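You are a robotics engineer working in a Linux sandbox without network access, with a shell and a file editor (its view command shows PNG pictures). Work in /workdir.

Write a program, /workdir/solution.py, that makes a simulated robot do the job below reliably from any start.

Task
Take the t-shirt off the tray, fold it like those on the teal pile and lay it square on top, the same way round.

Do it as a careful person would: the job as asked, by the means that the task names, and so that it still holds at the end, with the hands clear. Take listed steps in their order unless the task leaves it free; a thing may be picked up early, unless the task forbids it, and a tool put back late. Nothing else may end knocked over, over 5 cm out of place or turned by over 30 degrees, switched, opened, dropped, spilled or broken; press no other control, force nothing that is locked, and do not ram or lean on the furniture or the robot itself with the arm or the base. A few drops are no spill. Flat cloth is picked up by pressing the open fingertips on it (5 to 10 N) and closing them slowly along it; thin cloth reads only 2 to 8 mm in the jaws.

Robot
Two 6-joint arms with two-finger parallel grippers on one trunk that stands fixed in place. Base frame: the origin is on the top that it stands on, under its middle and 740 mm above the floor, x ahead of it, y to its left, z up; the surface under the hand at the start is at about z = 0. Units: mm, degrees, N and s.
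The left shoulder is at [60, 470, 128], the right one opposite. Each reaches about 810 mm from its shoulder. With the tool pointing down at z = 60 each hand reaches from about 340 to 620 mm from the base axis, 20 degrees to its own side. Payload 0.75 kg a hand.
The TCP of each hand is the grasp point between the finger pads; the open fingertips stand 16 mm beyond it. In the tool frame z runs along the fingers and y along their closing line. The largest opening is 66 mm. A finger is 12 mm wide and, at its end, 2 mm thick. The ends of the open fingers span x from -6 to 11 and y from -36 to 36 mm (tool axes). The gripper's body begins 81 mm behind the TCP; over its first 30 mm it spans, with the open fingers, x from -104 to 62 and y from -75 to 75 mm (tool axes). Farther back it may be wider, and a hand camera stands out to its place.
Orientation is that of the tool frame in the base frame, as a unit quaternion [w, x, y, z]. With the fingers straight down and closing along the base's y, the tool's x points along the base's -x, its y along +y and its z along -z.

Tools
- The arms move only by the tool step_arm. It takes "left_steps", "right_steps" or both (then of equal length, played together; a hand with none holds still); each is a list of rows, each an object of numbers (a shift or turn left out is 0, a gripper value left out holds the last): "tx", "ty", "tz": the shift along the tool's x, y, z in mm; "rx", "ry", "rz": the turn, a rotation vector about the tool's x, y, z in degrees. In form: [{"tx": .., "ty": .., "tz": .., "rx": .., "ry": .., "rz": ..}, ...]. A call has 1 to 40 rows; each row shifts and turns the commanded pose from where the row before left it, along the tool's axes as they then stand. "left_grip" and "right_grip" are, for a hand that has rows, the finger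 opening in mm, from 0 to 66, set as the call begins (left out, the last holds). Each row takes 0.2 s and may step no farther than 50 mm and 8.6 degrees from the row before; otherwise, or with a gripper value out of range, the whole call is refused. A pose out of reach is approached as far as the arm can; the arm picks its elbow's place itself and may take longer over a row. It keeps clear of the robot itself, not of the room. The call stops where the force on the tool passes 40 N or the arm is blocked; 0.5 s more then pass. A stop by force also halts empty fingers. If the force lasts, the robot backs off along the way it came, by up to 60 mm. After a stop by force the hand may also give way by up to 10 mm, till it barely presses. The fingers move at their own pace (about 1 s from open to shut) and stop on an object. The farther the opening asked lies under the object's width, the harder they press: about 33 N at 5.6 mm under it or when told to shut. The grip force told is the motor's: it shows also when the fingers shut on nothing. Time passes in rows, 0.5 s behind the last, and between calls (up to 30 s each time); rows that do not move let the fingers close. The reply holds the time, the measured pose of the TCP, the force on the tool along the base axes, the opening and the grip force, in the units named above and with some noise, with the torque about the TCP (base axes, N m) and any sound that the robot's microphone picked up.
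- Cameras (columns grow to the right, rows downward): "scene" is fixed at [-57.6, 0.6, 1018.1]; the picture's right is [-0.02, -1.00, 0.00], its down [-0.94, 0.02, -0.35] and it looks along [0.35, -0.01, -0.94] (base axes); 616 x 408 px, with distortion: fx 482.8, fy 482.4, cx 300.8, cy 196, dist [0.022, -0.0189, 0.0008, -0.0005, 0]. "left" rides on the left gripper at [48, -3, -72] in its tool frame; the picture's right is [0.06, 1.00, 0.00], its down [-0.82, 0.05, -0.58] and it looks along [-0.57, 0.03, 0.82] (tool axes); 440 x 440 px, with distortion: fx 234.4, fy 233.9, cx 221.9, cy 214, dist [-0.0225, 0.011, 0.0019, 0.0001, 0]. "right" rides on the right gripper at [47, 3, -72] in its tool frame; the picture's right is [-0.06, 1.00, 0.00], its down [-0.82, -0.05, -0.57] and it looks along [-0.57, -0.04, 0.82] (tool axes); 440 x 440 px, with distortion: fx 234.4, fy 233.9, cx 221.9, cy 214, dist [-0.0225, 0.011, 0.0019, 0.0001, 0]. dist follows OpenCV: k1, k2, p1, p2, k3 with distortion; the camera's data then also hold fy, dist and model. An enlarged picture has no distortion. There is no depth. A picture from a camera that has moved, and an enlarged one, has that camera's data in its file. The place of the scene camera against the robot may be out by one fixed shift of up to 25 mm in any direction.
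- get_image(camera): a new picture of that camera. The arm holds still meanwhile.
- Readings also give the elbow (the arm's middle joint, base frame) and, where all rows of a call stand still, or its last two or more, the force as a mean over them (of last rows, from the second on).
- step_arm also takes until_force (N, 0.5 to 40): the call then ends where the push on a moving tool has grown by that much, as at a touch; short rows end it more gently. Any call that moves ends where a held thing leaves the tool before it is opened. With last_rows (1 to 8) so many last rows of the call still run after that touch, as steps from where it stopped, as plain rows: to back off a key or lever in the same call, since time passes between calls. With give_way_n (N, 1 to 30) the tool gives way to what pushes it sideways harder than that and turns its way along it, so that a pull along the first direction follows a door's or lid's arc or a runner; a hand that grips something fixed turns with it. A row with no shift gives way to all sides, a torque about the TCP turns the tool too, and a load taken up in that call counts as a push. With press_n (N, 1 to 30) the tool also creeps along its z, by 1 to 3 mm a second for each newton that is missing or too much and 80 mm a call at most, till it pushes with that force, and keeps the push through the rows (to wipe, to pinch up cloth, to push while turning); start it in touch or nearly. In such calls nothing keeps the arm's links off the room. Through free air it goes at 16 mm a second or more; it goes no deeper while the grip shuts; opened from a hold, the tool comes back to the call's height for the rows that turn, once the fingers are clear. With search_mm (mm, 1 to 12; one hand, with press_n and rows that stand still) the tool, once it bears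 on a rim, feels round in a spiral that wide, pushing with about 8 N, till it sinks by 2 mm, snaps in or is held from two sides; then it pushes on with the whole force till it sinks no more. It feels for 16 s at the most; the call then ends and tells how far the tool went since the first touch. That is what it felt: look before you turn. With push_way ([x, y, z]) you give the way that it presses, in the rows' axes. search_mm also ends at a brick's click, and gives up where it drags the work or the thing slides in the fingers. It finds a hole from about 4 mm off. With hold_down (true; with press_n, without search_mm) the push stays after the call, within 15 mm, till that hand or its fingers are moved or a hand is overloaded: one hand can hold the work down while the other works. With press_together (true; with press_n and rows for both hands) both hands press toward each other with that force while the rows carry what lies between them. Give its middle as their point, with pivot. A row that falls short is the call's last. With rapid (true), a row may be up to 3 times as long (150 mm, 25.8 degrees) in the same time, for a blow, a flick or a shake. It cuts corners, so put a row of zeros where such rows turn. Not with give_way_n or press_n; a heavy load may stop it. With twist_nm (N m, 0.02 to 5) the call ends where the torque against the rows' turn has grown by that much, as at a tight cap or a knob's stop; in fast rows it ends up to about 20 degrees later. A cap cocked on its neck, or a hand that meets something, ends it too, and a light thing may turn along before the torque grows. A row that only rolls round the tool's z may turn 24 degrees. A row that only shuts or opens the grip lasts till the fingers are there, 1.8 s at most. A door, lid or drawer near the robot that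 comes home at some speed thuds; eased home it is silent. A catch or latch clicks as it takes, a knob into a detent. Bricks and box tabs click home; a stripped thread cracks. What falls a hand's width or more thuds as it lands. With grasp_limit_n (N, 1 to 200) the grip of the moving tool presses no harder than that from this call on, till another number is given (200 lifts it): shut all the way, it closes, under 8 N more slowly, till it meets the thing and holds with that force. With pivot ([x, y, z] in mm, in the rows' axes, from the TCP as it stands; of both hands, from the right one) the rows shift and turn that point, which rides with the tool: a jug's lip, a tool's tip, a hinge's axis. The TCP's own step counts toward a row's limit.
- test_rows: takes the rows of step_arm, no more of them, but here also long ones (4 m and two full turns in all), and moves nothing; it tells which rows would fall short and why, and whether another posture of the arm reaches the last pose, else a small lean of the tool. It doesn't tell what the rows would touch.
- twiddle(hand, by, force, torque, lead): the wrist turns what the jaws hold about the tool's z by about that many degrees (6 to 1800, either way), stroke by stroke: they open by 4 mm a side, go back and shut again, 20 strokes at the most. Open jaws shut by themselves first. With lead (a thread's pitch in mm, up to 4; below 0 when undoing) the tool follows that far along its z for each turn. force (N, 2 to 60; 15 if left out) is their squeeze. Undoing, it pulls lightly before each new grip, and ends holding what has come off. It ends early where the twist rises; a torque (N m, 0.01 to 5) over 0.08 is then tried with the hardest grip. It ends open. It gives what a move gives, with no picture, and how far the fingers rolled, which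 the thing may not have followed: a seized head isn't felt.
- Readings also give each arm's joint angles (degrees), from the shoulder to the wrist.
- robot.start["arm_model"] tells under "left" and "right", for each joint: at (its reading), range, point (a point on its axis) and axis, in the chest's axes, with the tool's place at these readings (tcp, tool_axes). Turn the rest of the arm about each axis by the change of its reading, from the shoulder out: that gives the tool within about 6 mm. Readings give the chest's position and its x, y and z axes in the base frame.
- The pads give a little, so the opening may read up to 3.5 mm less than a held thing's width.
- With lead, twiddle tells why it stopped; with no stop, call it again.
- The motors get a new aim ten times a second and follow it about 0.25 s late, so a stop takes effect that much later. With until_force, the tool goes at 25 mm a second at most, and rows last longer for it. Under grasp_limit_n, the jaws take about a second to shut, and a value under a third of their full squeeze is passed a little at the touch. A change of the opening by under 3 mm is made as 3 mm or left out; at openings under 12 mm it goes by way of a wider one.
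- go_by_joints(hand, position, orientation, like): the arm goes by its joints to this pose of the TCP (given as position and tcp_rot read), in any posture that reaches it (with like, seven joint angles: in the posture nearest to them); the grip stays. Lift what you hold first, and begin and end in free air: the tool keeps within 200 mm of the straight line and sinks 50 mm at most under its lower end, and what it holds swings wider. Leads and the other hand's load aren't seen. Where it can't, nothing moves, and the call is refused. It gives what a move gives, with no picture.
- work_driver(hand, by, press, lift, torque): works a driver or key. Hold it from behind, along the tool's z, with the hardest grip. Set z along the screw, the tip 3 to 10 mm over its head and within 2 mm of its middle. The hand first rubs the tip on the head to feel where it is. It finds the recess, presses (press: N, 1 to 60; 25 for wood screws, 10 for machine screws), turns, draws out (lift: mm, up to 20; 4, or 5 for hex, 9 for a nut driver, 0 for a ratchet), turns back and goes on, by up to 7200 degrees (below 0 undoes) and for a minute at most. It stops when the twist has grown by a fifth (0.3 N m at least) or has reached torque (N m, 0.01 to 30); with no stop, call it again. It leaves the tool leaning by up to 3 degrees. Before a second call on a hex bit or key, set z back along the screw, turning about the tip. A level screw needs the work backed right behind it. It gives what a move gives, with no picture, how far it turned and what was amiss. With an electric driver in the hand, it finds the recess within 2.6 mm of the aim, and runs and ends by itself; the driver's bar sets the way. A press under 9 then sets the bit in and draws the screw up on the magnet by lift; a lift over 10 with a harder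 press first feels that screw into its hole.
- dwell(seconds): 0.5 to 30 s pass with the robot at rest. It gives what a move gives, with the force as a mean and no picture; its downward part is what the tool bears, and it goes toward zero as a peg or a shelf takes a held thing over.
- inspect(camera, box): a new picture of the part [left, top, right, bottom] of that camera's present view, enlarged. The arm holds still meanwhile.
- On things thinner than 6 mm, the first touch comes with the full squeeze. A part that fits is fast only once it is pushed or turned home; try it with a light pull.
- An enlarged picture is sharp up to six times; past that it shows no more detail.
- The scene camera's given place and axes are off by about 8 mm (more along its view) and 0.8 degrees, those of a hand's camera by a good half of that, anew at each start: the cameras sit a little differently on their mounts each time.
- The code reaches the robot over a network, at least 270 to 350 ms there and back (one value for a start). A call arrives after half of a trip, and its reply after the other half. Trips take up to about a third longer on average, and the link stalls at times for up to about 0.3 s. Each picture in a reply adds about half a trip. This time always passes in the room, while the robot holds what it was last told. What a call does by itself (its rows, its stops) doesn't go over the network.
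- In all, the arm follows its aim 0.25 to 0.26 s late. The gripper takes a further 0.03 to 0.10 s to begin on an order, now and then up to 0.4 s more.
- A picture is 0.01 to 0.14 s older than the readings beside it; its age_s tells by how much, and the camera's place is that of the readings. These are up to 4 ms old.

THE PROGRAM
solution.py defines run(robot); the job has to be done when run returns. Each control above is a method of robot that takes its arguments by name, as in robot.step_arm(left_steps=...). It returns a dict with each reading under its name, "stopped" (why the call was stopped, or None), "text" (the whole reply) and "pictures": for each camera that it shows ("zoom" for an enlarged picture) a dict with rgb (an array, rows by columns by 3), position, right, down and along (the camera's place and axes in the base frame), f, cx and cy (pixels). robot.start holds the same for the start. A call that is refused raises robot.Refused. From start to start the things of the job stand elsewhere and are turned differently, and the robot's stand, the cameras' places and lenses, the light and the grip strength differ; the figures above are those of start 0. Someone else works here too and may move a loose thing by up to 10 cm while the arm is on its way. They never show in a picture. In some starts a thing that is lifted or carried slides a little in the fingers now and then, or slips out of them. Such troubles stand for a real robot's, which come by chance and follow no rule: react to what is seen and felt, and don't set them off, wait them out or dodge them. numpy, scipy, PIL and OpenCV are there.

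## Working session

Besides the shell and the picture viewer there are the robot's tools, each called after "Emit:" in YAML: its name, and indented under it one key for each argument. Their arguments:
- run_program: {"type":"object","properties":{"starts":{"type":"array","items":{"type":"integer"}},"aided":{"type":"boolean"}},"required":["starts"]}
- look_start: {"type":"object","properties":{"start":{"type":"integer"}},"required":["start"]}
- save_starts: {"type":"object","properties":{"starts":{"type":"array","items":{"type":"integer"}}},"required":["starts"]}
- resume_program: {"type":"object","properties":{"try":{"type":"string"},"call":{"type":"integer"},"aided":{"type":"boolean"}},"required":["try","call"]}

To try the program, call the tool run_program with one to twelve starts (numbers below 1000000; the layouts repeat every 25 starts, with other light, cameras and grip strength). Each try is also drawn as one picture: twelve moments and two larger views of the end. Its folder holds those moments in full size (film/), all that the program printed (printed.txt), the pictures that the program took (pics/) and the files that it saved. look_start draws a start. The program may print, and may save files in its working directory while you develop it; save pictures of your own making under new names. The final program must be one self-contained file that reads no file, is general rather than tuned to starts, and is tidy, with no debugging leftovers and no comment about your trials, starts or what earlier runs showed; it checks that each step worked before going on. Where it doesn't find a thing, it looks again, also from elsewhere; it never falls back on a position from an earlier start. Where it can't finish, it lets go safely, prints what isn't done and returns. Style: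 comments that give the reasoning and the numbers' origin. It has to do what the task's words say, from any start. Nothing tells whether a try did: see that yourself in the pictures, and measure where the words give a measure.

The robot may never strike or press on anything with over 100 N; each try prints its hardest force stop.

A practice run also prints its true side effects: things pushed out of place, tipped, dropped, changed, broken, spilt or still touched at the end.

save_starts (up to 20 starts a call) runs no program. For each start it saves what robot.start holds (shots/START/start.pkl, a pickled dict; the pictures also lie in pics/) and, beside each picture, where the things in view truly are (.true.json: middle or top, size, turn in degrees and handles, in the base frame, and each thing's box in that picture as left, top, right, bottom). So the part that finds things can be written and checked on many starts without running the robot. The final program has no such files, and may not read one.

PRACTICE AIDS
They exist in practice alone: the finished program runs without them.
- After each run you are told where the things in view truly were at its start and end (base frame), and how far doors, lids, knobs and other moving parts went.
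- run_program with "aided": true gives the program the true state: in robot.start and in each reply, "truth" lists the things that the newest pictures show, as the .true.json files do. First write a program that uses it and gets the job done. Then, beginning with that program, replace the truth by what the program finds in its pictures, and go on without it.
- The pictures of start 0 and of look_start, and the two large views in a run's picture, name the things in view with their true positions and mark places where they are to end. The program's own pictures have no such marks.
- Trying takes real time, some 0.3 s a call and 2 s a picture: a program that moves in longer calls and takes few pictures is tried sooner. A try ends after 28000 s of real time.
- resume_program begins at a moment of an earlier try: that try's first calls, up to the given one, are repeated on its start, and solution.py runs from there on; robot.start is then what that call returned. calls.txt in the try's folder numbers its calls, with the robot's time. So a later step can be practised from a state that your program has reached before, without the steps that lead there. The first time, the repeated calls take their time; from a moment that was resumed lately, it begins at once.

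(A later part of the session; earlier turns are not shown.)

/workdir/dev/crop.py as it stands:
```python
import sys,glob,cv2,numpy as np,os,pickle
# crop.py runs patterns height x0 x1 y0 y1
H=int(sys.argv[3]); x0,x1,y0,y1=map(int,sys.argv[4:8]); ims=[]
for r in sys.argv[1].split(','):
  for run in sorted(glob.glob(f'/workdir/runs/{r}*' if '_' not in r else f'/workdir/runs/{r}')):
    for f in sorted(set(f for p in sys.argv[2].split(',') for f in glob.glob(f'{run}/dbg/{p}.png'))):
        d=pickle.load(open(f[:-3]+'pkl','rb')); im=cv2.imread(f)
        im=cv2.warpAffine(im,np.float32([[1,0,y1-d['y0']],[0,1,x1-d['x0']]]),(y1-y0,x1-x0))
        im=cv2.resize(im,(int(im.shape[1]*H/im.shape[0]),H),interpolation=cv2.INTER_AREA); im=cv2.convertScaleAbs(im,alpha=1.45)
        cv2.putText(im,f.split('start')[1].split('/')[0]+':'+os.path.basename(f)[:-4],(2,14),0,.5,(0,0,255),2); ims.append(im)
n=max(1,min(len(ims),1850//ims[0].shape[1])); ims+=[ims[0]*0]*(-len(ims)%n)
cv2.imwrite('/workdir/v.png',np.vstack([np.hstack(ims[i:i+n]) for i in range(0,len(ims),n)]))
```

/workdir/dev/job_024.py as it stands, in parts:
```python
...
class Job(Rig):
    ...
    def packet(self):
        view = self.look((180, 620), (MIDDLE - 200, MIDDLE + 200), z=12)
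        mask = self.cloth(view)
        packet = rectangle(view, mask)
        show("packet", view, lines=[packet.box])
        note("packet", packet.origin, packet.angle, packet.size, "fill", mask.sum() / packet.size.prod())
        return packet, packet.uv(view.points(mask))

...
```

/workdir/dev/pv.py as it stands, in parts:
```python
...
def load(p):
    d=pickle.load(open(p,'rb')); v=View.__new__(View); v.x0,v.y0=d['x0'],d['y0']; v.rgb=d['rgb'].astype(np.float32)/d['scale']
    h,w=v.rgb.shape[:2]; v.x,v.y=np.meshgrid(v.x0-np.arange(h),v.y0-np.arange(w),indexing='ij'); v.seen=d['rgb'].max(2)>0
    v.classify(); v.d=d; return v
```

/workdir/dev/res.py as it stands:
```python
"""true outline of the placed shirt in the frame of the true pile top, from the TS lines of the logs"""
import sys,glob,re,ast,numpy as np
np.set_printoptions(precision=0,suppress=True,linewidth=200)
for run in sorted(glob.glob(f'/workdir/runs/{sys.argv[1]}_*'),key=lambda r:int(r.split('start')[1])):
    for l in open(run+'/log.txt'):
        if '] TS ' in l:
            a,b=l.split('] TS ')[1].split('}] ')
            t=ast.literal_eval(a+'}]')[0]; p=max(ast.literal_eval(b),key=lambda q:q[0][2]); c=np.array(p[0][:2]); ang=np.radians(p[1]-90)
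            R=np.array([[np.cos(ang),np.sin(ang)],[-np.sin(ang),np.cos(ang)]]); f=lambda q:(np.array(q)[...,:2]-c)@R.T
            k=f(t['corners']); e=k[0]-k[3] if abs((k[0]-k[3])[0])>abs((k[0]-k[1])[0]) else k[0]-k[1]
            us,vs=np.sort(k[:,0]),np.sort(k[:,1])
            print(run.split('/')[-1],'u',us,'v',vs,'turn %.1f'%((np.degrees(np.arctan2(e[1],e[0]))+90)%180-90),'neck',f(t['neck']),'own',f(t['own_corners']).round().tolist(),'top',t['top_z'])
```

```bash
cd /workdir; cat > dev/lg.sh <<'E'
#!/bin/bash
# short logs: lg.sh run pattern
for d in $(ls -d /workdir/runs/$1_* | sort -V); do echo "== $(basename $d)"; grep -v '^\[[0-9]* [0-9]*s [0-9]*r\]    ' $d/log.txt | grep -E "$2" | sed -E 's/ [0-9]+r\]/]/; s/np.float64//g; s/array//g; s/\.0([],])/\1/g; s/([0-9]\.[0-9])[0-9]+/\1/g; s/  +/ /g' | cut -c1-${3:-170}; done
E
chmod +x dev/lg.sh; dev/lg.sh 031 'ROUND|TROUBLE|strip|packet|judge|GOOD|Error|clear '; python3 dev/res.py 031
```

```text
== 031_start112
[50 113s] ROUND 0
[106 295s] strip [[-98, 110], [-101, 104], [-100, 103], [-94, 86], [-61, 78]] [208. 205.3 202.3 180.1 139. ]
[106 295s] TROUBLE halve the sides are not folded straight
[109 298s] strip [[-98, 110], [-101, 104], [-100, 103], [-94, 86], [-61, 78]] [208. 205.3 202.3 180.1 139. ]
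[109 298s] TROUBLE halve the sides are not folded straight
[109 298s] TROUBLE fold_and_stack the sides are not folded straight
[111 302s] ROUND 1
[242 738s] TROUBLE fold_and_stack the shirt would not lie flat
== 031_start113
[49 104s] ROUND 0
[148 404s] strip [[-92, 116], [-97, 108], [-99, 103], [-98, 96], [-87, 83]] [208. 205.1 202.1 194. 169.1]
[156 429s] packet [440. -57.] 0.0 [246. 214.] fill 0.8 fold [243. 248. 247.] edges [[-92, 101], [-100, 109], [-100, 112]]
[168 464s] TROUBLE fetch_pile stopped in row 30 (left hand): the force on the tool passed its limit at 47 N (the readings are from after the stop); the commanded pose is 
[196 538s] judge collar [-89.7 29.4] slant -7.5 spacing 56.8 [-124. -130.] [127.7 112.1]
[196 538s] TROUBLE fold_and_stack the shirt does not lie square on the pile
[198 542s] ROUND 1
[199 542s] clear 0 0
[207 568s] clear 51279 0
[259 731s] TROUBLE fold_side nothing in the fingers
[267 755s] TROUBLE fold_side nothing in the fingers
[267 755s] TROUBLE fold_and_stack nothing in the fingers
== 031_start114
[49 113s] ROUND 0
[111 300s] strip [[-99, 125], [-97, 113], [-103, 99], [-102, 81], [-79, 49]] [224.1 210.1 202.3 183. 128.1]
[111 300s] TROUBLE halve the sides are not folded straight
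[114 304s] strip [[-99, 125], [-97, 114], [-103, 99], [-102, 81], [-79, 49]] [224.1 211.1 202.3 183.1 128.1]
[114 304s] TROUBLE halve the sides are not folded straight
[114 304s] TROUBLE fold_and_stack the sides are not folded straight
[116 307s] ROUND 1
[149 421s] TROUBLE spread_out nothing in the fingers
[161 459s] TROUBLE spread_out the cloth is out of reach
[222 641s] TROUBLE fold_and_stack the shirt would not lie flat
[224 644s] ROUND 2
[259 738s] strip [[-101, 123], [-104, 113], [-101, 107], [-97, 94], [-88, 79]] [224.2 217.2 208. 191. 167. ]
[262 750s] TROUBLE halve nothing in the fingers
[267 762s] strip [[-106, 118], [-109, 112], [-105, 109], [-99, 97], [-88, 82]] [224.1 221.2 214.1 196.1 170. ]
[275 791s] packet [421. -48.2] -1.3 [239.8 226.3] fill 0.9 fold [254. 261. 256.] edges [[-104, 113], [-109, 116], [-110, 111]]
[302 871s] judge collar [-101. 5.2] slant 2.2 spacing 55.4 [-116. -133.] [136. 116.]
[302 871s] TROUBLE fold_and_stack the shirt does not lie square on the pile
== 031_start115
[50 112s] ROUND 0
[114 302s] strip [[-113, 76], [-111, 76], [-108, 83], [-100, 85], [-84, 97]] [189. 187. 191. 185. 181.]
[114 302s] TROUBLE halve the sides are not folded straight
[117 305s] strip [[-112, 76], [-111, 76], [-108, 83], [-100, 85], [-84, 97]] [188. 187. 191. 185. 181.]
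[117 305s] TROUBLE halve the sides are not folded straight
[117 305s] TROUBLE fold_and_stack the sides are not folded straight
[119 308s] ROUND 1
[181 517s] TROUBLE spread_out stopped in row 17 (left hand): the held thing left the tool; the commanded pose is now the measured one
[193 552s] TROUBLE spread_out the cloth is out of reach
[253 742s] TROUBLE spread_out stopped in row 13 (right hand): the held thing left the tool; the commanded pose is now the measured one
[253 742s] TROUBLE fold_and_stack the shirt would not lie flat
== 031_start116
[50 107s] ROUND 0
[62 148s] TROUBLE spread_out nothing in the fingers
[167 485s] strip [[-102, 110], [-98, 106], [-97, 105], [-94, 102], [-80, 92]] [212.2 204. 202.2 196. 172.1]
[175 519s] packet [417.5 -57. ] 0.0 [227. 216.] fill 0.9 fold [242. 249. 249.] edges [[-102, 106], [-105, 109], [-101, 111]]
[202 598s] judge collar [-103.2 18.2] slant -5.3 spacing 56.8 [-118.5 -118. ] [126.5 111. ]
[202 598s] GOOD
== 031_start117
[49 110s] ROUND 0
[124 342s] strip [[-102, 120], [-102, 110], [-101, 100], [-96, 83], [-88, 90]] [222. 212. 201. 179. 178.]
[132 376s] packet [424.9 -59.2] -4.2 [241.1 226.5] fill 0.9 fold [248. 254. 250.] edges [[-100, 112], [-105, 119], [-113, 111]]
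[159 453s] judge collar [-95.9 6.4] slant 0.1 spacing 54.7 [-114.3 -126.7] [136.4 110.3]
[159 453s] TROUBLE fold_and_stack the shirt does not lie square on the pile
[161 457s] ROUND 1
[162 457s] clear 0 0
[170 483s] clear 46684 0
[241 698s] strip [[-100, 114], [-100, 109], [-100, 103], [-95, 80], [-93, 87]] [214.1 209.1 203.1 175. 180.1]
[250 726s] packet [414.1 -56.5] -0.5 [242.8 224.5] fill 0.9 fold [261. 264. 254.] edges [[-96, 107], [-105, 115], [-110, 112]]
[277 808s] judge collar [-104.6 -5. ] slant 4.7 spacing 51.9 [-116. -112.3] [127.5 125. ]
[277 808s] TROUBLE fold_and_stack the shirt does not lie square on the pile
== 031_start118
[49 106s] ROUND 0
[141 388s] strip [[-94, 123], [-99, 116], [-102, 106], [-91, 94], [-69, 94]] [217.1 215.3 208.3 185.1 163.2]
[150 414s] packet [410.7 -56.6] -0.4 [239.7 227.9] fill 0.8 fold [254. 261. 255.] edges [[-96, 105], [-102, 119], [-106, 117]]
[176 492s] judge collar [-110.9 7. ] slant 0.9 spacing 55.3 [-116.2 -123.6] [130.7 115.2]
[176 492s] TROUBLE fold_and_stack the shirt does not lie square on the pile
[178 495s] ROUND 1
[179 495s] clear 0 0
[187 520s] clear 34910 0
[201 560s] TROUBLE return_pile the pile is not back in its place
[225 613s] TROUBLE return_pile the pile is not back in its place
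[249 665s] TROUBLE return_pile the pile is not back in its place
[249 665s] TROUBLE fold_and_stack the pile is not back in its place
[251 668s] ROUND 2
[252 668s] clear 34892 0
[266 702s] TROUBLE return_pile the pile is not back in its place
[290 756s] TROUBLE return_pile the pile is not back in its place
[314 809s] TROUBLE return_pile the pile is not back in its place
[314 809s] TROUBLE fold_and_stack the pile is not back in its place
[330 845s] TROUBLE return_pile the pile is not back in its place
[354 898s] TROUBLE return_pile the pile is not back in its place
[378 952s] TROUBLE return_pile the pile is not back in its place
== 031_start119
[50 111s] ROUND 0
[157 453s] strip [[-102, 117], [-100, 111], [-97, 106], [-92, 97], [-74, 76]] [219. 211. 203. 189. 150.]
[157 453s] TROUBLE halve the sides are not folded straight
[160 456s] strip [[-102, 117], [-100, 111], [-97, 106], [-92, 97], [-74, 76]] [219. 211. 203. 189. 150.]
[160 456s] TROUBLE halve the sides are not folded straight
[160 456s] TROUBLE fold_and_stack the sides are not folded straight
[162 460s] ROUND 1
[244 729s] TROUBLE fold_side nothing in the fingers
[252 756s] TROUBLE fold_side nothing in the fingers
[252 756s] TROUBLE fold_and_stack nothing in the fingers
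== 031_start120
[50 111s] ROUND 0
[105 283s] strip [[-73, 126], [-79, 119], [-86, 112], [-86, 96], [-79, 77]] [199. 198.4 198.4 182.1 156. ]
[113 313s] packet [412.2 -61.8] -2.8 [245.2 225.2] fill 0.8 fold [254. 264. 262.] edges [[-75, 115], [-87, 125], [-102, 119]]
[113 313s] TROUBLE fold_and_stack the folded shirt is not square
[115 317s] ROUND 1
[122 336s] TROUBLE spread_out the cloth is out of reach
[206 600s] strip [[-97, 121], [-100, 113], [-98, 109], [-95, 100], [-83, 85]] [218. 213. 207. 195. 168.]
[215 633s] packet [415.5 -60. ] -1.8 [238.9 220.4] fill 0.9 fold [252. 259. 258.] edges [[-93, 95], [-100, 118], [-102, 114]]
[241 708s] judge collar [-101.4 20.7] slant -3.4 spacing 56.8 [-114.8 -126.8] [128. 112.]
[241 708s] TROUBLE fold_and_stack the shirt does not lie square on the pile
== 031_start121
[49 105s] ROUND 0
[105 277s] strip [[-99, 115], [-102, 102], [-96, 102], [-88, 94], [-72, 77]] [214. 204. 198. 182. 149.]
[105 277s] TROUBLE halve the sides are not folded straight
[108 280s] strip [[-99, 115], [-102, 102], [-96, 102], [-88, 94], [-72, 77]] [214. 204. 198. 182. 149.]
[108 280s] TROUBLE halve the sides are not folded straight
[108 280s] TROUBLE fold_and_stack the sides are not folded straight
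[110 284s] ROUND 1
[152 427s] TROUBLE spread_out stopped in row 14 (right hand): the held thing left the tool; the commanded pose is now the measured one
[202 576s] TROUBLE spread_out the cloth is out of reach
[206 579s] TROUBLE spread_out the cloth is out of reach
[234 667s] TROUBLE spread_out nothing in the fingers
[234 667s] TROUBLE fold_and_stack the shirt would not lie flat
[238 677s] ROUND 2
[294 842s] strip [[-105, 109], [-105, 104], [-101, 104], [-96, 91], [-82, 86]] [214.5 209. 205.2 187.1 168.2]
[303 872s] packet [419.8 -48.8] 1.1 [246.5 215.7] fill 0.9 fold [253. 262. 256.] edges [[-105, 106], [-106, 107], [-106, 107]]
[331 952s] judge collar [-121.9 -3.4] slant 0.8 spacing 56.5 [-123.1 -137.1] [122.2 111.1]
[331 952s] TROUBLE fold_and_stack the shirt does not lie square on the pile
== 031_start122
[49 108s] ROUND 0
[105 270s] strip [[-103, 88], [-103, 86], [-102, 91], [-99, 87], [-86, 77]] [190.8 188.8 193.4 186.2 162.8]
[114 302s] packet [423.6 -37.9] -0.9 [244.7 211. ] fill 0.8 fold [259. 263. 251.] edges [[-100, 87], [-104, 90], [-110, 96]]
[114 302s] TROUBLE fold_and_stack the folded shirt is not square
[116 306s] ROUND 1
[123 325s] TROUBLE spread_out the cloth is out of reach
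[172 480s] TROUBLE spread_out stopped in row 17 (right hand): the held thing left the tool; the commanded pose is now the measured one
[184 514s] TROUBLE spread_out the cloth is out of reach
[267 780s] TROUBLE fold_and_stack the shirt would not lie flat
== 031_start123
[49 104s] ROUND 0
[103 270s] strip [[-122, 44], [-117, 52], [-109, 67], [-107, 75], [-90, 88]] [166.3 169.3 176.3 181.3 178. ]
[103 270s] TROUBLE halve the sides are not folded straight
[106 274s] strip [[-122, 44], [-117, 52], [-109, 67], [-106, 75], [-90, 88]] [166.3 169.3 176.3 180.3 178. ]
[106 274s] TROUBLE halve the sides are not folded straight
[106 274s] TROUBLE fold_and_stack the sides are not folded straight
[108 277s] ROUND 1
[132 355s] TROUBLE spread_out nothing in the fingers
[148 412s] TROUBLE spread_out stopped in row 16 (left hand): the held thing left the tool; the commanded pose is now the measured one
[180 512s] TROUBLE spread_out nothing in the fingers
[251 746s] TROUBLE fold_and_stack the shirt would not lie flat
031_start113 u [-128. -103.  106.  120.] v [-101.  -99.  100.  104.] turn 1.1 neck [-99.  24.] own [[-117.0, -93.0], [-107.0, 87.0], [2.0, 24.0], [-55.0, -42.0]] top 75.0
031_start114 u [-101.  -72.  121.  127.] v [-130. -105.  101.  105.] turn 7.0 neck [-104.   -1.] own [[-40.0, -106.0], [-75.0, 95.0], [-41.0, 51.0], [-14.0, -9.0]] top 80.0
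031_start116 u [-98. -95. 114. 123.] v [-109. -104.   97.  103.] turn -1.5 neck [-106.   26.] own [[-78.0, -94.0], [-89.0, 92.0], [-28.0, 37.0], [-63.0, -96.0]] top 81.0
031_start117 u [-98. -92. 123. 126.] v [-119. -106.   87.  107.] turn 3.2 neck [-98.   7.] own [[-86.0, -110.0], [-76.0, 54.0], [-12.0, 28.0], [-38.0, -18.0]] top 85.0
031_start117 u [-93. -90. 115. 120.] v [-111.  -98.  108.  110.] turn 3.5 neck [-106.   -4.] own [[-82.0, -95.0], [-81.0, 110.0], [-51.0, 47.0], [-22.0, -29.0]] top 79.0
031_start118 u [-108.  -97.  108.  117.] v [-117. -103.   90.  105.] turn -3.9 neck [-110.    3.] own [[-43.0, -90.0], [-44.0, 75.0], [-40.0, 50.0], [-27.0, -7.0]] top 77.0
031_start120 u [-99. -91. 117. 119.] v [-125. -106.  101.  109.] turn 5.0 neck [-103.   17.] own [[-95.0, -105.0], [-94.0, 87.0], [-20.0, 58.0], [-30.0, -28.0]] top 76.0
031_start121 u [-116. -103.  108.  112.] v [-121. -104.  100.  101.] turn 4.7 neck [-124.    1.] own [[-88.0, -106.0], [-95.0, 113.0], [-66.0, 57.0], [-50.0, 1.0]] top 75.0
```

```bash
cd /workdir; python3 dev/crop.py 031_start112,031_start113,031_start114,031_start115,031_start116,031_start123 '*side' 300 40 590 -310 200; dev/lg.sh 031 'excess|\] side' | head -90
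```

```text
== 031_start112
[86 226s] side left {'left': ([ 95.7, 208.7]), 'right': ([448.1, 165.5])}
[91 246s] excess [17. 18. 18. 18. 17. 16. 16. 15. 13.] [40.9 23.7]
[96 261s] side right {'right': ([102.3, 203.8]), 'left': ([463.2, 159.2])}
[101 280s] excess [ 7. 8. 10. 11. 10. 11. 11. 8. 4.] [20.7 14.4]
== 031_start113
[127 346s] side left {'left': ([107.4, 227.6]), 'right': ([456.1, 164.5])}
[132 362s] excess [ 7. 8. 9. 10. 12. 13. 15. 15. 16.] [ 6.3 40. ]
[137 372s] side right {'right': ([104.2, 210.2]), 'left': ([458.5, 173.4])}
[143 393s] excess [-3. -3. -4. -2. -2. -2. -1. -1. -1.] [0. 1.]
[256 714s] side left {'left': ([102.2, 219.4]), 'right': ([455.3, 165.3])}
[264 744s] side left {'left': ([106.3, 213.3]), 'right': ([450.3, 161.3])}
== 031_start114
[91 238s] side left {'left': ([ 99.7, 217.1]), 'right': ([459.5, 166.9])}
[96 258s] excess [-8. -6. -4. -3. -2. -1. -1. -0. -0.] [0. 9.8]
[101 269s] side right {'right': ([118.6, 250.8]), 'left': ([455.8, 173.3])}
[106 289s] excess [ 2. 6. 7. 8. 9. 11. 11. 12. 10.] [ 3.8 33.9]
[239 677s] side left {'left': ([ 94.8, 212.8]), 'right': ([458.7, 165.3])}
[244 697s] excess [2. 2. 3. 3. 4. 4. 4. 5. 5.] [ 2.5 12.3]
[249 708s] side right {'right': ([124.7, 244.1]), 'left': ([466.8, 161.6])}
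[254 728s] excess [11. 11. 11. 11. 11. 11. 10. 7. 6.] [27. 9.8]
== 031_start115
[93 241s] side left {'left': ([109.9, 231.7]), 'right': ([455.6, 165.5])}
[98 258s] excess [13. 14. 16. 16. 17. 18. 18. 19. 19.] [22.9 40. ]
[103 269s] side right {'right': ([107.7, 204.8]), 'left': ([467.6, 157.5])}
[109 290s] excess [ 4. 4. 5. 6. 5. 5. 3. 1. -92.] [50. 0.]
== 031_start116
[146 417s] side left {'left': ([ 98.8, 224.6]), 'right': ([445.6, 167.2])}
[151 436s] excess [-1. -1. 1. 2. 3. 6. 7. 8. 9.] [ 0. 31.1]
[156 448s] side right {'right': ([102.4, 203.3]), 'left': ([451., 176.])}
[162 469s] excess [20. 15. 10. 8. 6. 5. 6. 4. 0.] [46.7 0. ]
== 031_start117
[104 289s] side left {'left': ([ 97.3, 218.1]), 'right': ([450.6, 166.9])}
[109 305s] excess [ 3. 5. 6. 8. 10. 11. 13. 14. 15.] [ 0. 40.]
[114 317s] side right {'right': ([124.4, 211. ]), 'left': ([450.3, 162.1])}
[119 332s] excess [13. 12. 10. 9. 8. 4. 4. -1. -6.] [39.4 0. ]
[220 633s] side left {'left': ([102.2, 216.3]), 'right': ([463.6, 159.4])}
[225 650s] excess [1. 2. 3. 3. 3. 3. 4. 3. 2.] [3.4 8. ]
[230 665s] side right {'right': ([115.7, 199.3]), 'left': ([467.4, 166.5])}
[236 686s] excess [12. 11. 11. 11. 8. 6. 2. -3. -8.] [43.7 0. ]
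== 031_start118
[121 324s] side left {'left': ([110.7, 198.1]), 'right': ([442.4, 165.3])}
[126 340s] excess [11. 12. 13. 12. 12. 12. 11. 11. 10.] [24.4 22. ]
[131 354s] side right {'right': ([123.6, 233.3]), 'left': ([450.6, 159.7])}
[136 373s] excess [13. 13. 14. 14. 14. 11. 10. 6. 2.] [37.8 0. ]
== 031_start119
[136 386s] side left {'left': ([ 96.6, 215.4]), 'right': ([449.7, 166.8])}
[141 407s] excess [11. 12. 11. 12. 12. 12. 12. 11. 11.] [23.6 22.8]
[146 417s] side right {'right': ([100. , 204.4]), 'left': ([462.2, 172.3])}
[152 438s] excess [ 7. 6. 4. 5. 4. 1. 1. -2. -5.] [25.2 0. ]
[241 716s] side left {'left': ([108.2, 196.4]), 'right': ([451.1, 164.5])}
[249 741s] side left {'left': ([112.2, 192.4]), 'right': ([447. , 162.5])}
== 031_start120
[84 218s] side left {'left': ([ 92.5, 200.1]), 'right': ([454.2, 162.8])}
[89 235s] excess [ 6. 8. 10. 11. 11. 11. 11. 11. 10.] [13.2 26.7]
[94 251s] side right {'right': ([105.6, 209.2]), 'left': ([451.9, 159.4])}
[100 273s] excess [-8. -6. -2. 1. 2. 2. 4. 2. -1.] [ 0. 16.7]
[185 537s] side left {'left': ([ 97.4, 205.4]), 'right': ([449.7, 163.5])}
[190 557s] excess [ 8. 10. 11. 12. 14. 14. 16. 17. 17.] [ 8.5 40. ]
[195 568s] side right {'right': ([124.2, 236.6]), 'left': ([450.9, 167.5])}
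[201 590s] excess [6. 5. 5. 5. 5. 4. 4. 3. 1.] [14.5 0. ]
== 031_start121
[84 216s] side left {'left': ([ 98.6, 218.2]), 'right': ([444.6, 164.8])}
[89 236s] excess [19. 20. 21. 20. 21. 20. 20. 20. 20.] [40.3 40. ]
[94 247s] side right {'right': ([107.3, 193.5]), 'left': ([451. , 175.2])}
[100 267s] excess [ 5. 3. 3. 1. -2. -4. -6. -9. -12.] [25.6 0. ]
[273 781s] side left {'left': ([ 82.5, 205.2]), 'right': ([443.6, 164.1])}
[278 800s] excess [17. 20. 20. 21. 21. 21. 21. 22. 22.] [33.1 40. ]
[283 811s] side right {'right': ([103.3, 227.2]), 'left': ([454.8, 164.6])}
[289 832s] excess [12. 11. 14. 13. 11. 10. 10. 8. 2.] [35.2 3.2]
== 031_start122
[84 211s] side left {'left': ([ 92.5, 208.5]), 'right': ([452. , 167.6])}
[89 230s] excess [-1. -0. 1. 1. 3. 4. 5. 5. 5.] [ 0. 19.9]
[94 241s] side right {'right': ([109.6, 235.6]), 'left': ([464.2, 163.3])}
[100 259s] excess [ 11. 13. 16. 17. 18. 19. 19. -105. -135.] [50. 0.]
== 031_start123
[83 209s] side left {'left': ([104.4, 218.6]), 'right': ([452. , 165.8])}
[88 225s] excess [20. 21. 22. 23. 25. 25. 25. 26. 26.] [35.6 40. ]
[93 236s] side right {'right': ([105.1, 200.9]), 'left': ([463.6, 165.4])}
[98 255s] excess [ 3. 3. 3. 2. 2. 4. 4. 2. -90.] [50. 0.]
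```

View /workdir/v.png

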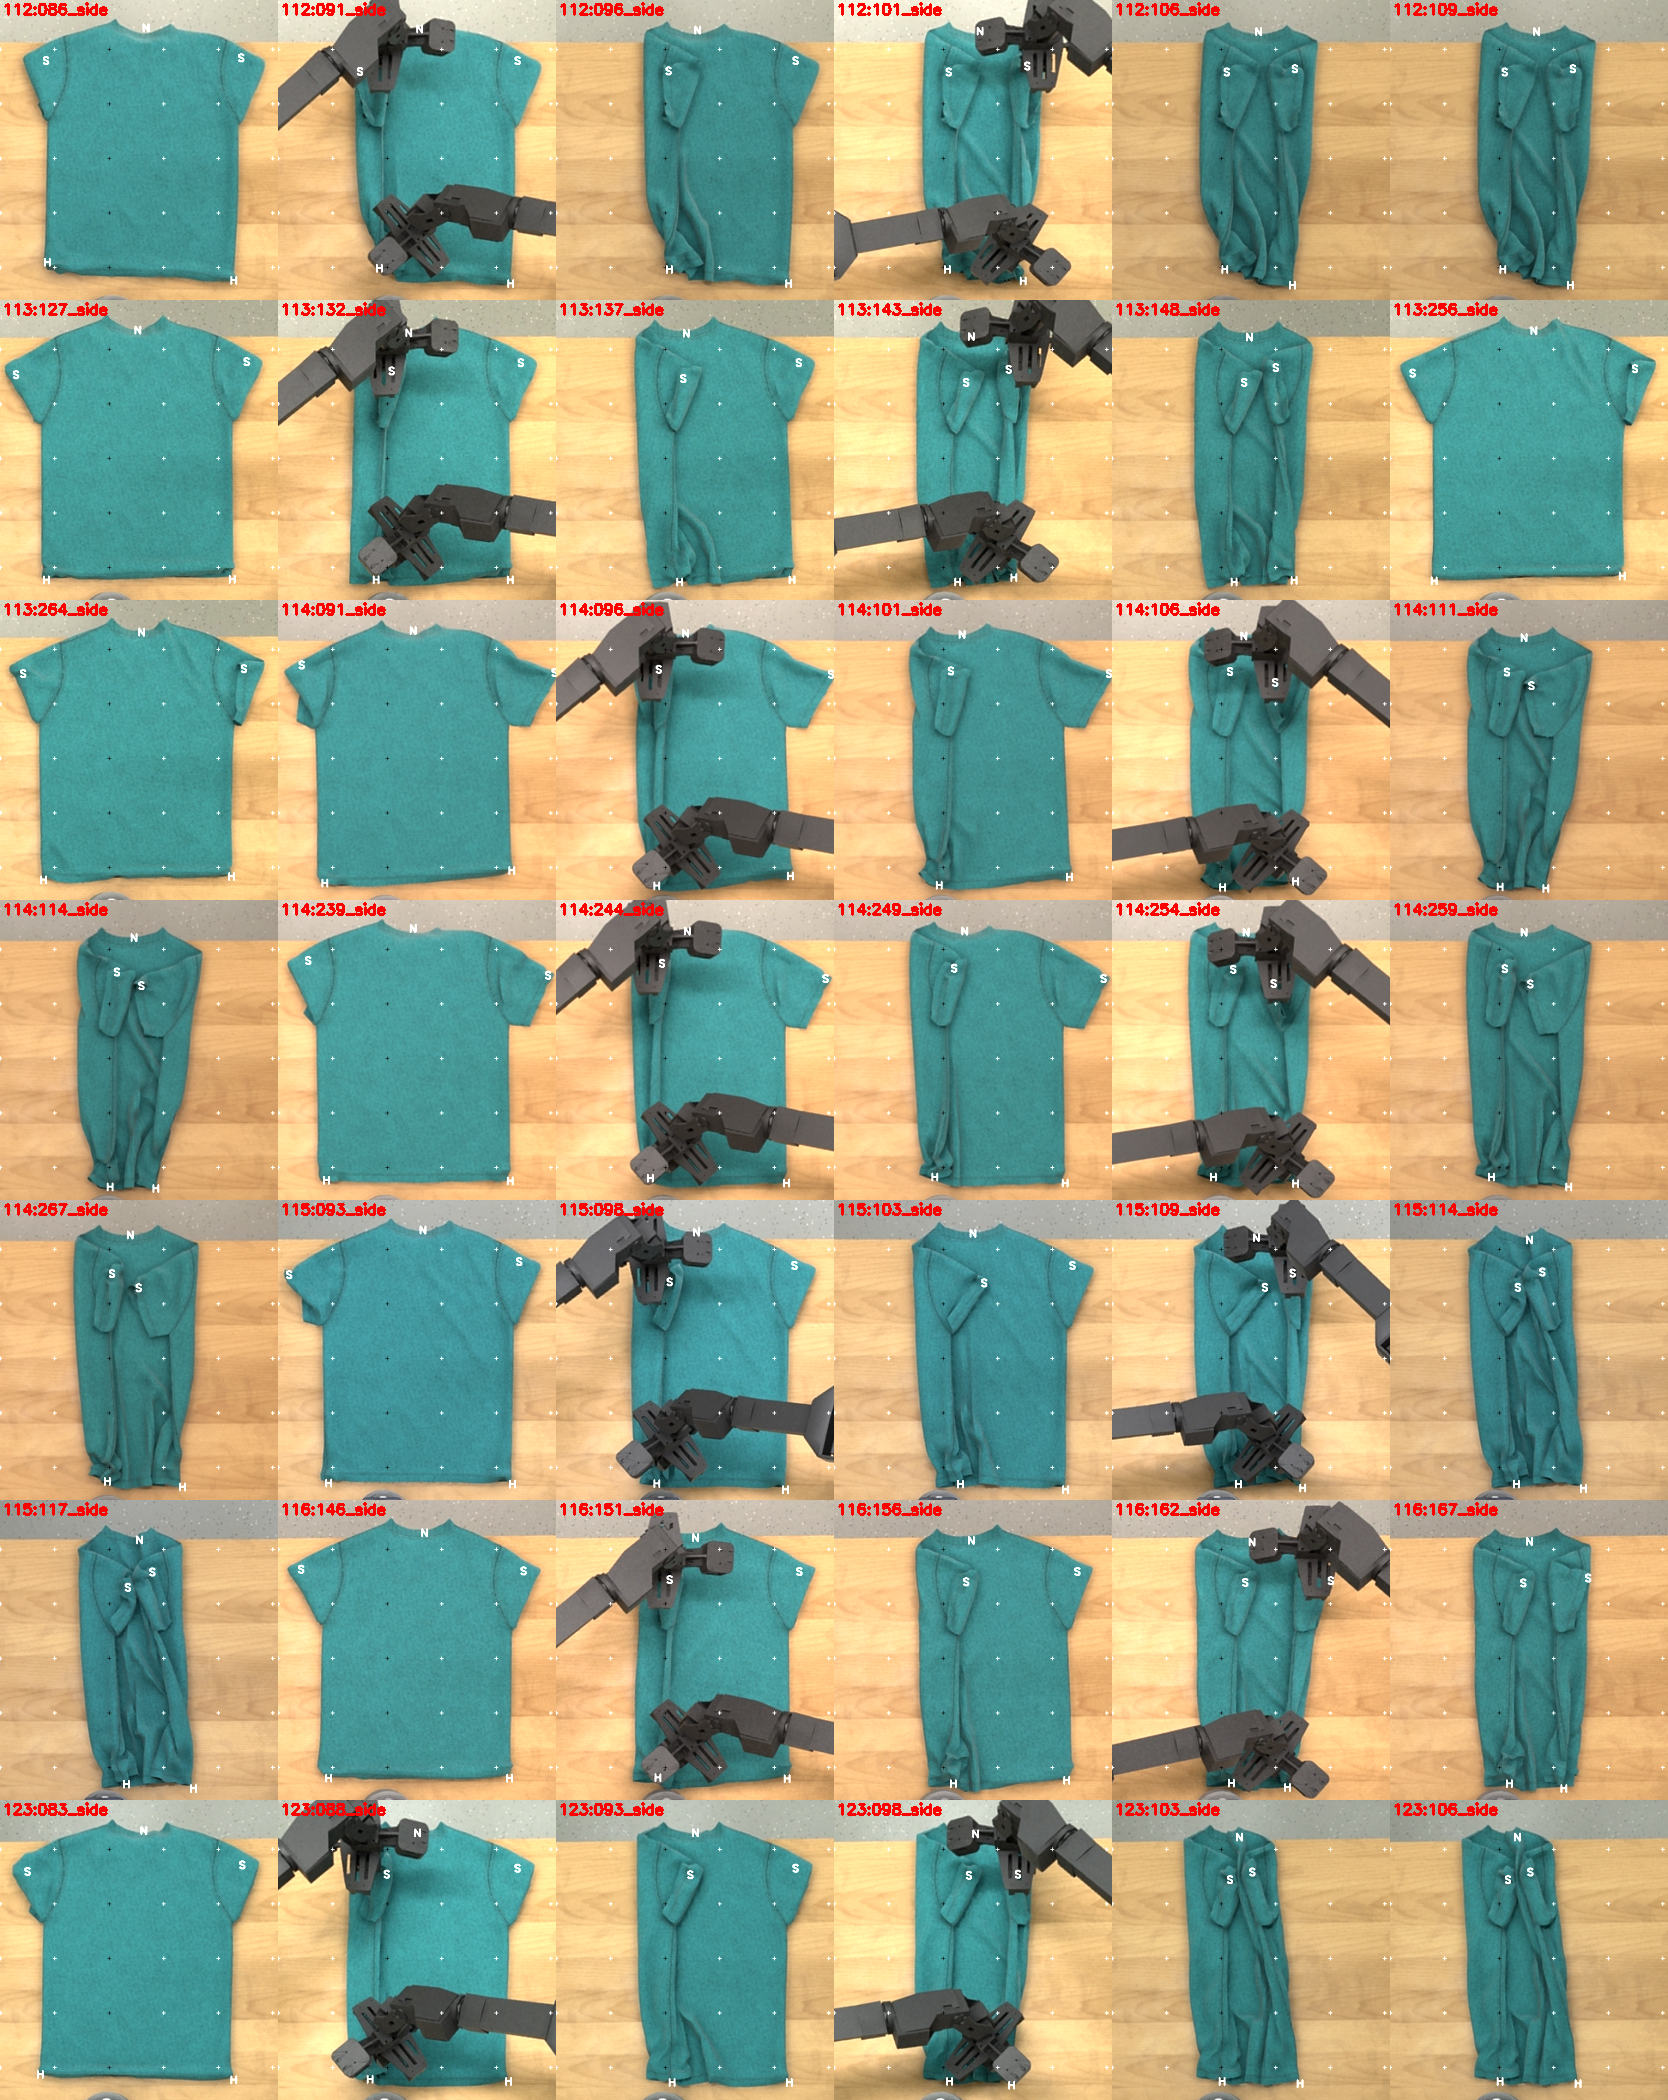

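```bash
cd /workdir; python3 - <<'E'
import glob,cv2,numpy as np,pickle
ims=[]
for run in sorted(glob.glob('runs/031_*')):
    fs=sorted(glob.glob(run+'/dbg/*packet.png')+glob.glob(run+'/dbg/*placed.png')); last=''
    for f in fs:
        if 'packet' in f and 'packet' in last and int(f.split('/')[-1][:3])-int(last.split('/')[-1][:3])<35: last=f; continue
        last=f
        d=pickle.load(open(f[:-3]+'pkl','rb')); im=cv2.imread(f)
        x1,y1=(590,110) if 'packet' in f else (d['x0']-35,d['y0']-35)
        im=cv2.warpAffine(im,np.float32([[1,0,y1-d['y0']],[0,1,x1-d['x0']]]),(330,330)); im=cv2.convertScaleAbs(im,alpha=1.45); im=cv2.resize(im,(305,305))
        cv2.putText(im,f.split('start')[1].split('/')[0]+':'+f.split('/')[-1][:-4],(2,14),0,.5,(0,0,255),2); ims.append(im)
n=6; ims+=[ims[0]*0]*(-len(ims)%n)
cv2.imwrite('v.png',np.vstack([np.hstack(ims[i:i+n]) for i in range(0,len(ims),n)]))
E
```

```text
(no output)
```

View /workdir/v.png

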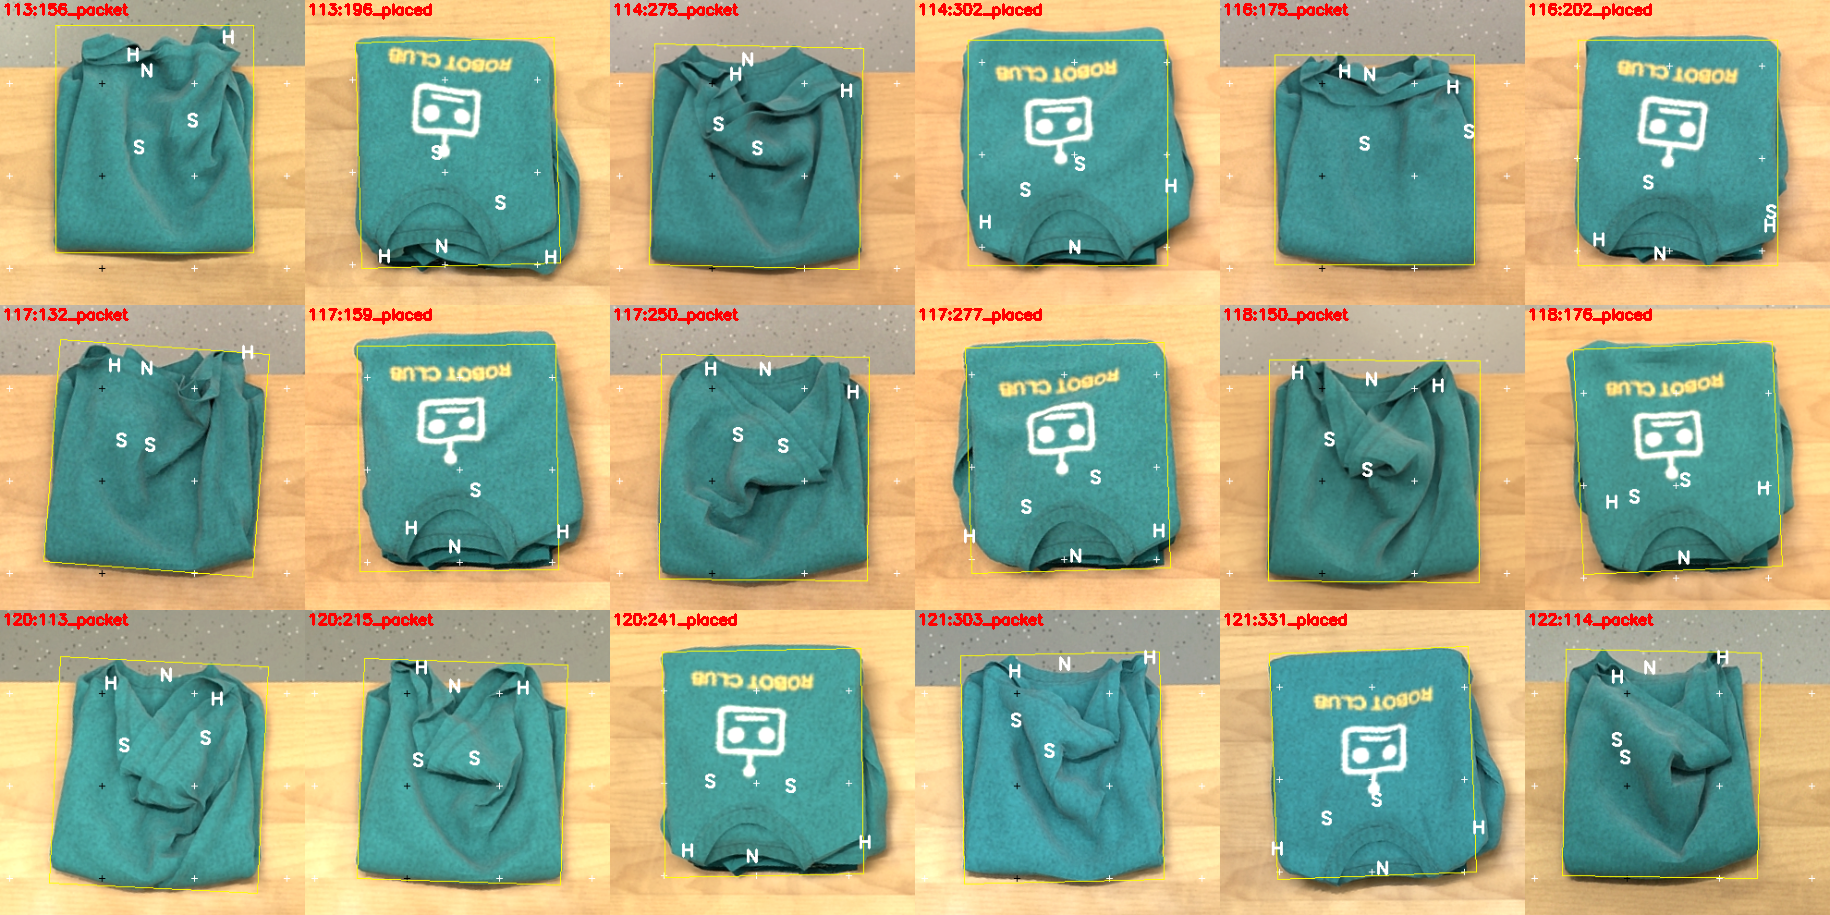

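```bash
cd /workdir; dev/lg.sh 031 'flatten|TROUBLE sp|hem fit|diag|ROUND|laid' | sed -E "s/flatten \[.*'(\w+)'\]/flatten ..\1/" | awk '/==/{p=($2~/112|114|121|123/); if(p)print; r=0; next} /ROUND 1/{r=1} p&&r' | cut -c1-90; cat > dev/seq.py <<'E'
import sys,glob,cv2,numpy as np,pickle
# seq.py height run:first:last ...
H=int(sys.argv[1]); ims=[]
for a in sys.argv[2:]:
    r,lo,hi=a.split(':')
    for f in sorted(f for k in ('state','diag','line','open') for f in glob.glob(f'/workdir/runs/{r}/dbg/*{k}.png')):
        if not int(lo)<=int(f.split('/')[-1][:3])<=int(hi): continue
        d=pickle.load(open(f[:-3]+'pkl','rb')); im=cv2.imread(f)
        im=cv2.warpAffine(im,np.float32([[1,0,380-d['y0']],[0,1,620-d['x0']]]),(720,600))
        im=cv2.resize(im,(int(720*H/600),H),interpolation=cv2.INTER_AREA); im=cv2.convertScaleAbs(im,alpha=1.45)
        cv2.putText(im,r.split('start')[1]+':'+f.split('/')[-1][:-4],(2,14),0,.5,(0,0,255),2); ims.append(im)
n=max(1,min(len(ims),1900//ims[0].shape[1])); ims+=[ims[0]*0]*(-len(ims)%n)
cv2.imwrite('/workdir/v.png',np.vstack([np.hstack(ims[i:i+n]) for i in range(0,len(ims),n)]))
E
python3 dev/seq.py 225 031_start112:110:300 031_start114:115:240 031_start123:107:300
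```

```text
== 031_start112
[111 302s] ROUND 1
[113 302s] flatten [] 84840 print 0
[113 302s] hem fit 0.4 -3
[124 343s] diag left hem
[136 379s] flatten ..hem 82281 print 0
[136 379s] hem fit 0.6 180
[148 417s] flatten ..hem 124683 print 3660
[148 417s] hem fit 0.4 -179
[159 458s] diag left hem
[171 493s] flatten ..hem 119944 print 4261
[171 493s] hem fit 0.4 106
[182 531s] diag right sleeves
[192 564s] flatten ..sleeves 121781 print 0
[192 564s] hem fit 0.9 171
[202 598s] flatten ..hem 160511 print 0
[202 598s] laid [556.9 -51.5] -178.6 [461.9 466.2 474.6] 343 219 9
[211 627s] flatten ..sleeves 145409 print 0
[211 627s] hem fit 0.9 -182
[223 664s] flatten ..hem 163765 print 0
[223 664s] laid [555.4 -39.4] -178.0 [461.2 469. 475.4] 339 234 9
[223 664s] hem fit 0.8 -181
[234 705s] diag left sleeves
== 031_start114
[116 307s] ROUND 1
[118 307s] flatten [] 85789 print 0
[118 307s] hem fit 0.3 2
[129 351s] diag left hem
[141 387s] flatten ..hem 154813 print 0
[141 387s] laid [550. -14.9] -174.4 [468.1 476. 496.7] 319 181 9
[141 387s] hem fit 0.5 -185
[149 421s] TROUBLE spread_out nothing in the fingers
[156 440s] flatten ..missed 57307 print 0
[156 440s] hem fit 0.3 -14
[161 459s] TROUBLE spread_out the cloth is out of reach
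[168 474s] flatten ..missed 53821 print 0
[178 500s] flatten ..moved 42874 print 0
[178 500s] hem fit 0.5 -121
[189 542s] diag right hem
[201 579s] flatten ..hem 150624 print 0
[203 579s] flatten ..missed 150623 print 0
[203 579s] hem fit 0.7 -99
[215 616s] flatten ..hem 156514 print 0
[215 616s] laid [523.8 -33.7] -178.8 [443.1 443. 436.7] 311 225 2
[224 644s] ROUND 2
[226 644s] flatten [] 142886 print 0
[226 644s] hem fit 0.9 182
[238 677s] flatten ..hem 172103 print 0
[238 677s] laid [561.6 -43. ] -179.2 [484.7 488.8 487.7] 348 225 4
== 031_start121
[110 284s] ROUND 1
[112 284s] flatten [] 86318 print 0
[112 284s] hem fit 0.3 0
[123 324s] diag left hem
[135 359s] flatten ..hem 163100 print 0
[135 359s] laid [556.6 -32.8] -179.2 [481.8 490.8 495.7] 333 195 11
[135 359s] hem fit 0.7 178
[146 404s] diag left sleeves
[152 427s] TROUBLE spread_out stopped in row 14 (right hand): the held thing left the tool
[159 441s] flatten ..missed 38337 print 0
[159 441s] hem fit 0.4 -122
[171 480s] diag left sleeves
[181 507s] flatten ..sleeves 137340 print 2739
[181 507s] hem fit 0.7 97
[192 548s] diag left sleeves
[202 576s] flatten ..sleeves 61421 print 0
[202 576s] hem fit 0.5 123
[202 576s] TROUBLE spread_out the cloth is out of reach
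[206 579s] flatten ..missed 61425 print 0
[206 579s] hem fit 0.5 123
[206 579s] TROUBLE spread_out the cloth is out of reach
[210 583s] flatten ..missed 61423 print 0
[219 612s] flatten ..moved 50030 print 0
[219 612s] hem fit 0.3 -98
[230 654s] diag right sleeves
[234 667s] TROUBLE spread_out nothing in the fingers
[238 677s] ROUND 2
[240 677s] flatten [] 73187 print 0
[240 677s] hem fit 0.3 70
[251 714s] diag right sleeves
[261 746s] flatten ..sleeves 139184 print 0
[261 746s] hem fit 0.9 180
[272 781s] flatten ..hem 163297 print 0
[272 781s] laid [560. -44.4] -178.4 [468.4 474.9 478.2] 346 218 9
== 031_start123
[108 277s] ROUND 1
[110 277s] flatten [] 79984 print 0
[110 277s] hem fit 0.4 179
[121 323s] diag left diagonal
[128 344s] diag left sleeves
[132 355s] TROUBLE spread_out nothing in the fingers
[138 367s] flatten ..missed 102585 print 2743
[138 367s] hem fit 0.4 -90
[148 412s] TROUBLE spread_out stopped in row 16 (left hand): the held thing left the tool;
[155 428s] flatten ..missed 54131 print 0
[164 453s] flatten ..moved 49657 print 0
[164 453s] hem fit 0.3 78
[176 501s] diag right sleeves
[180 512s] TROUBLE spread_out nothing in the fingers
[186 523s] flatten ..missed 69230 print 318
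[186 523s] hem fit 0.4 -80
[197 565s] diag None None
[201 572s] flatten ..shaken 117460 print 0
[201 572s] hem fit 0.7 -8
[211 602s] flatten ..hem 165519 print 3813
[211 602s] hem fit 0.7 -179
[222 646s] diag right sleeves
[232 675s] flatten ..sleeves 46157 print 429
[232 675s] hem fit 0.3 -116
[243 717s] diag left sleeves
```

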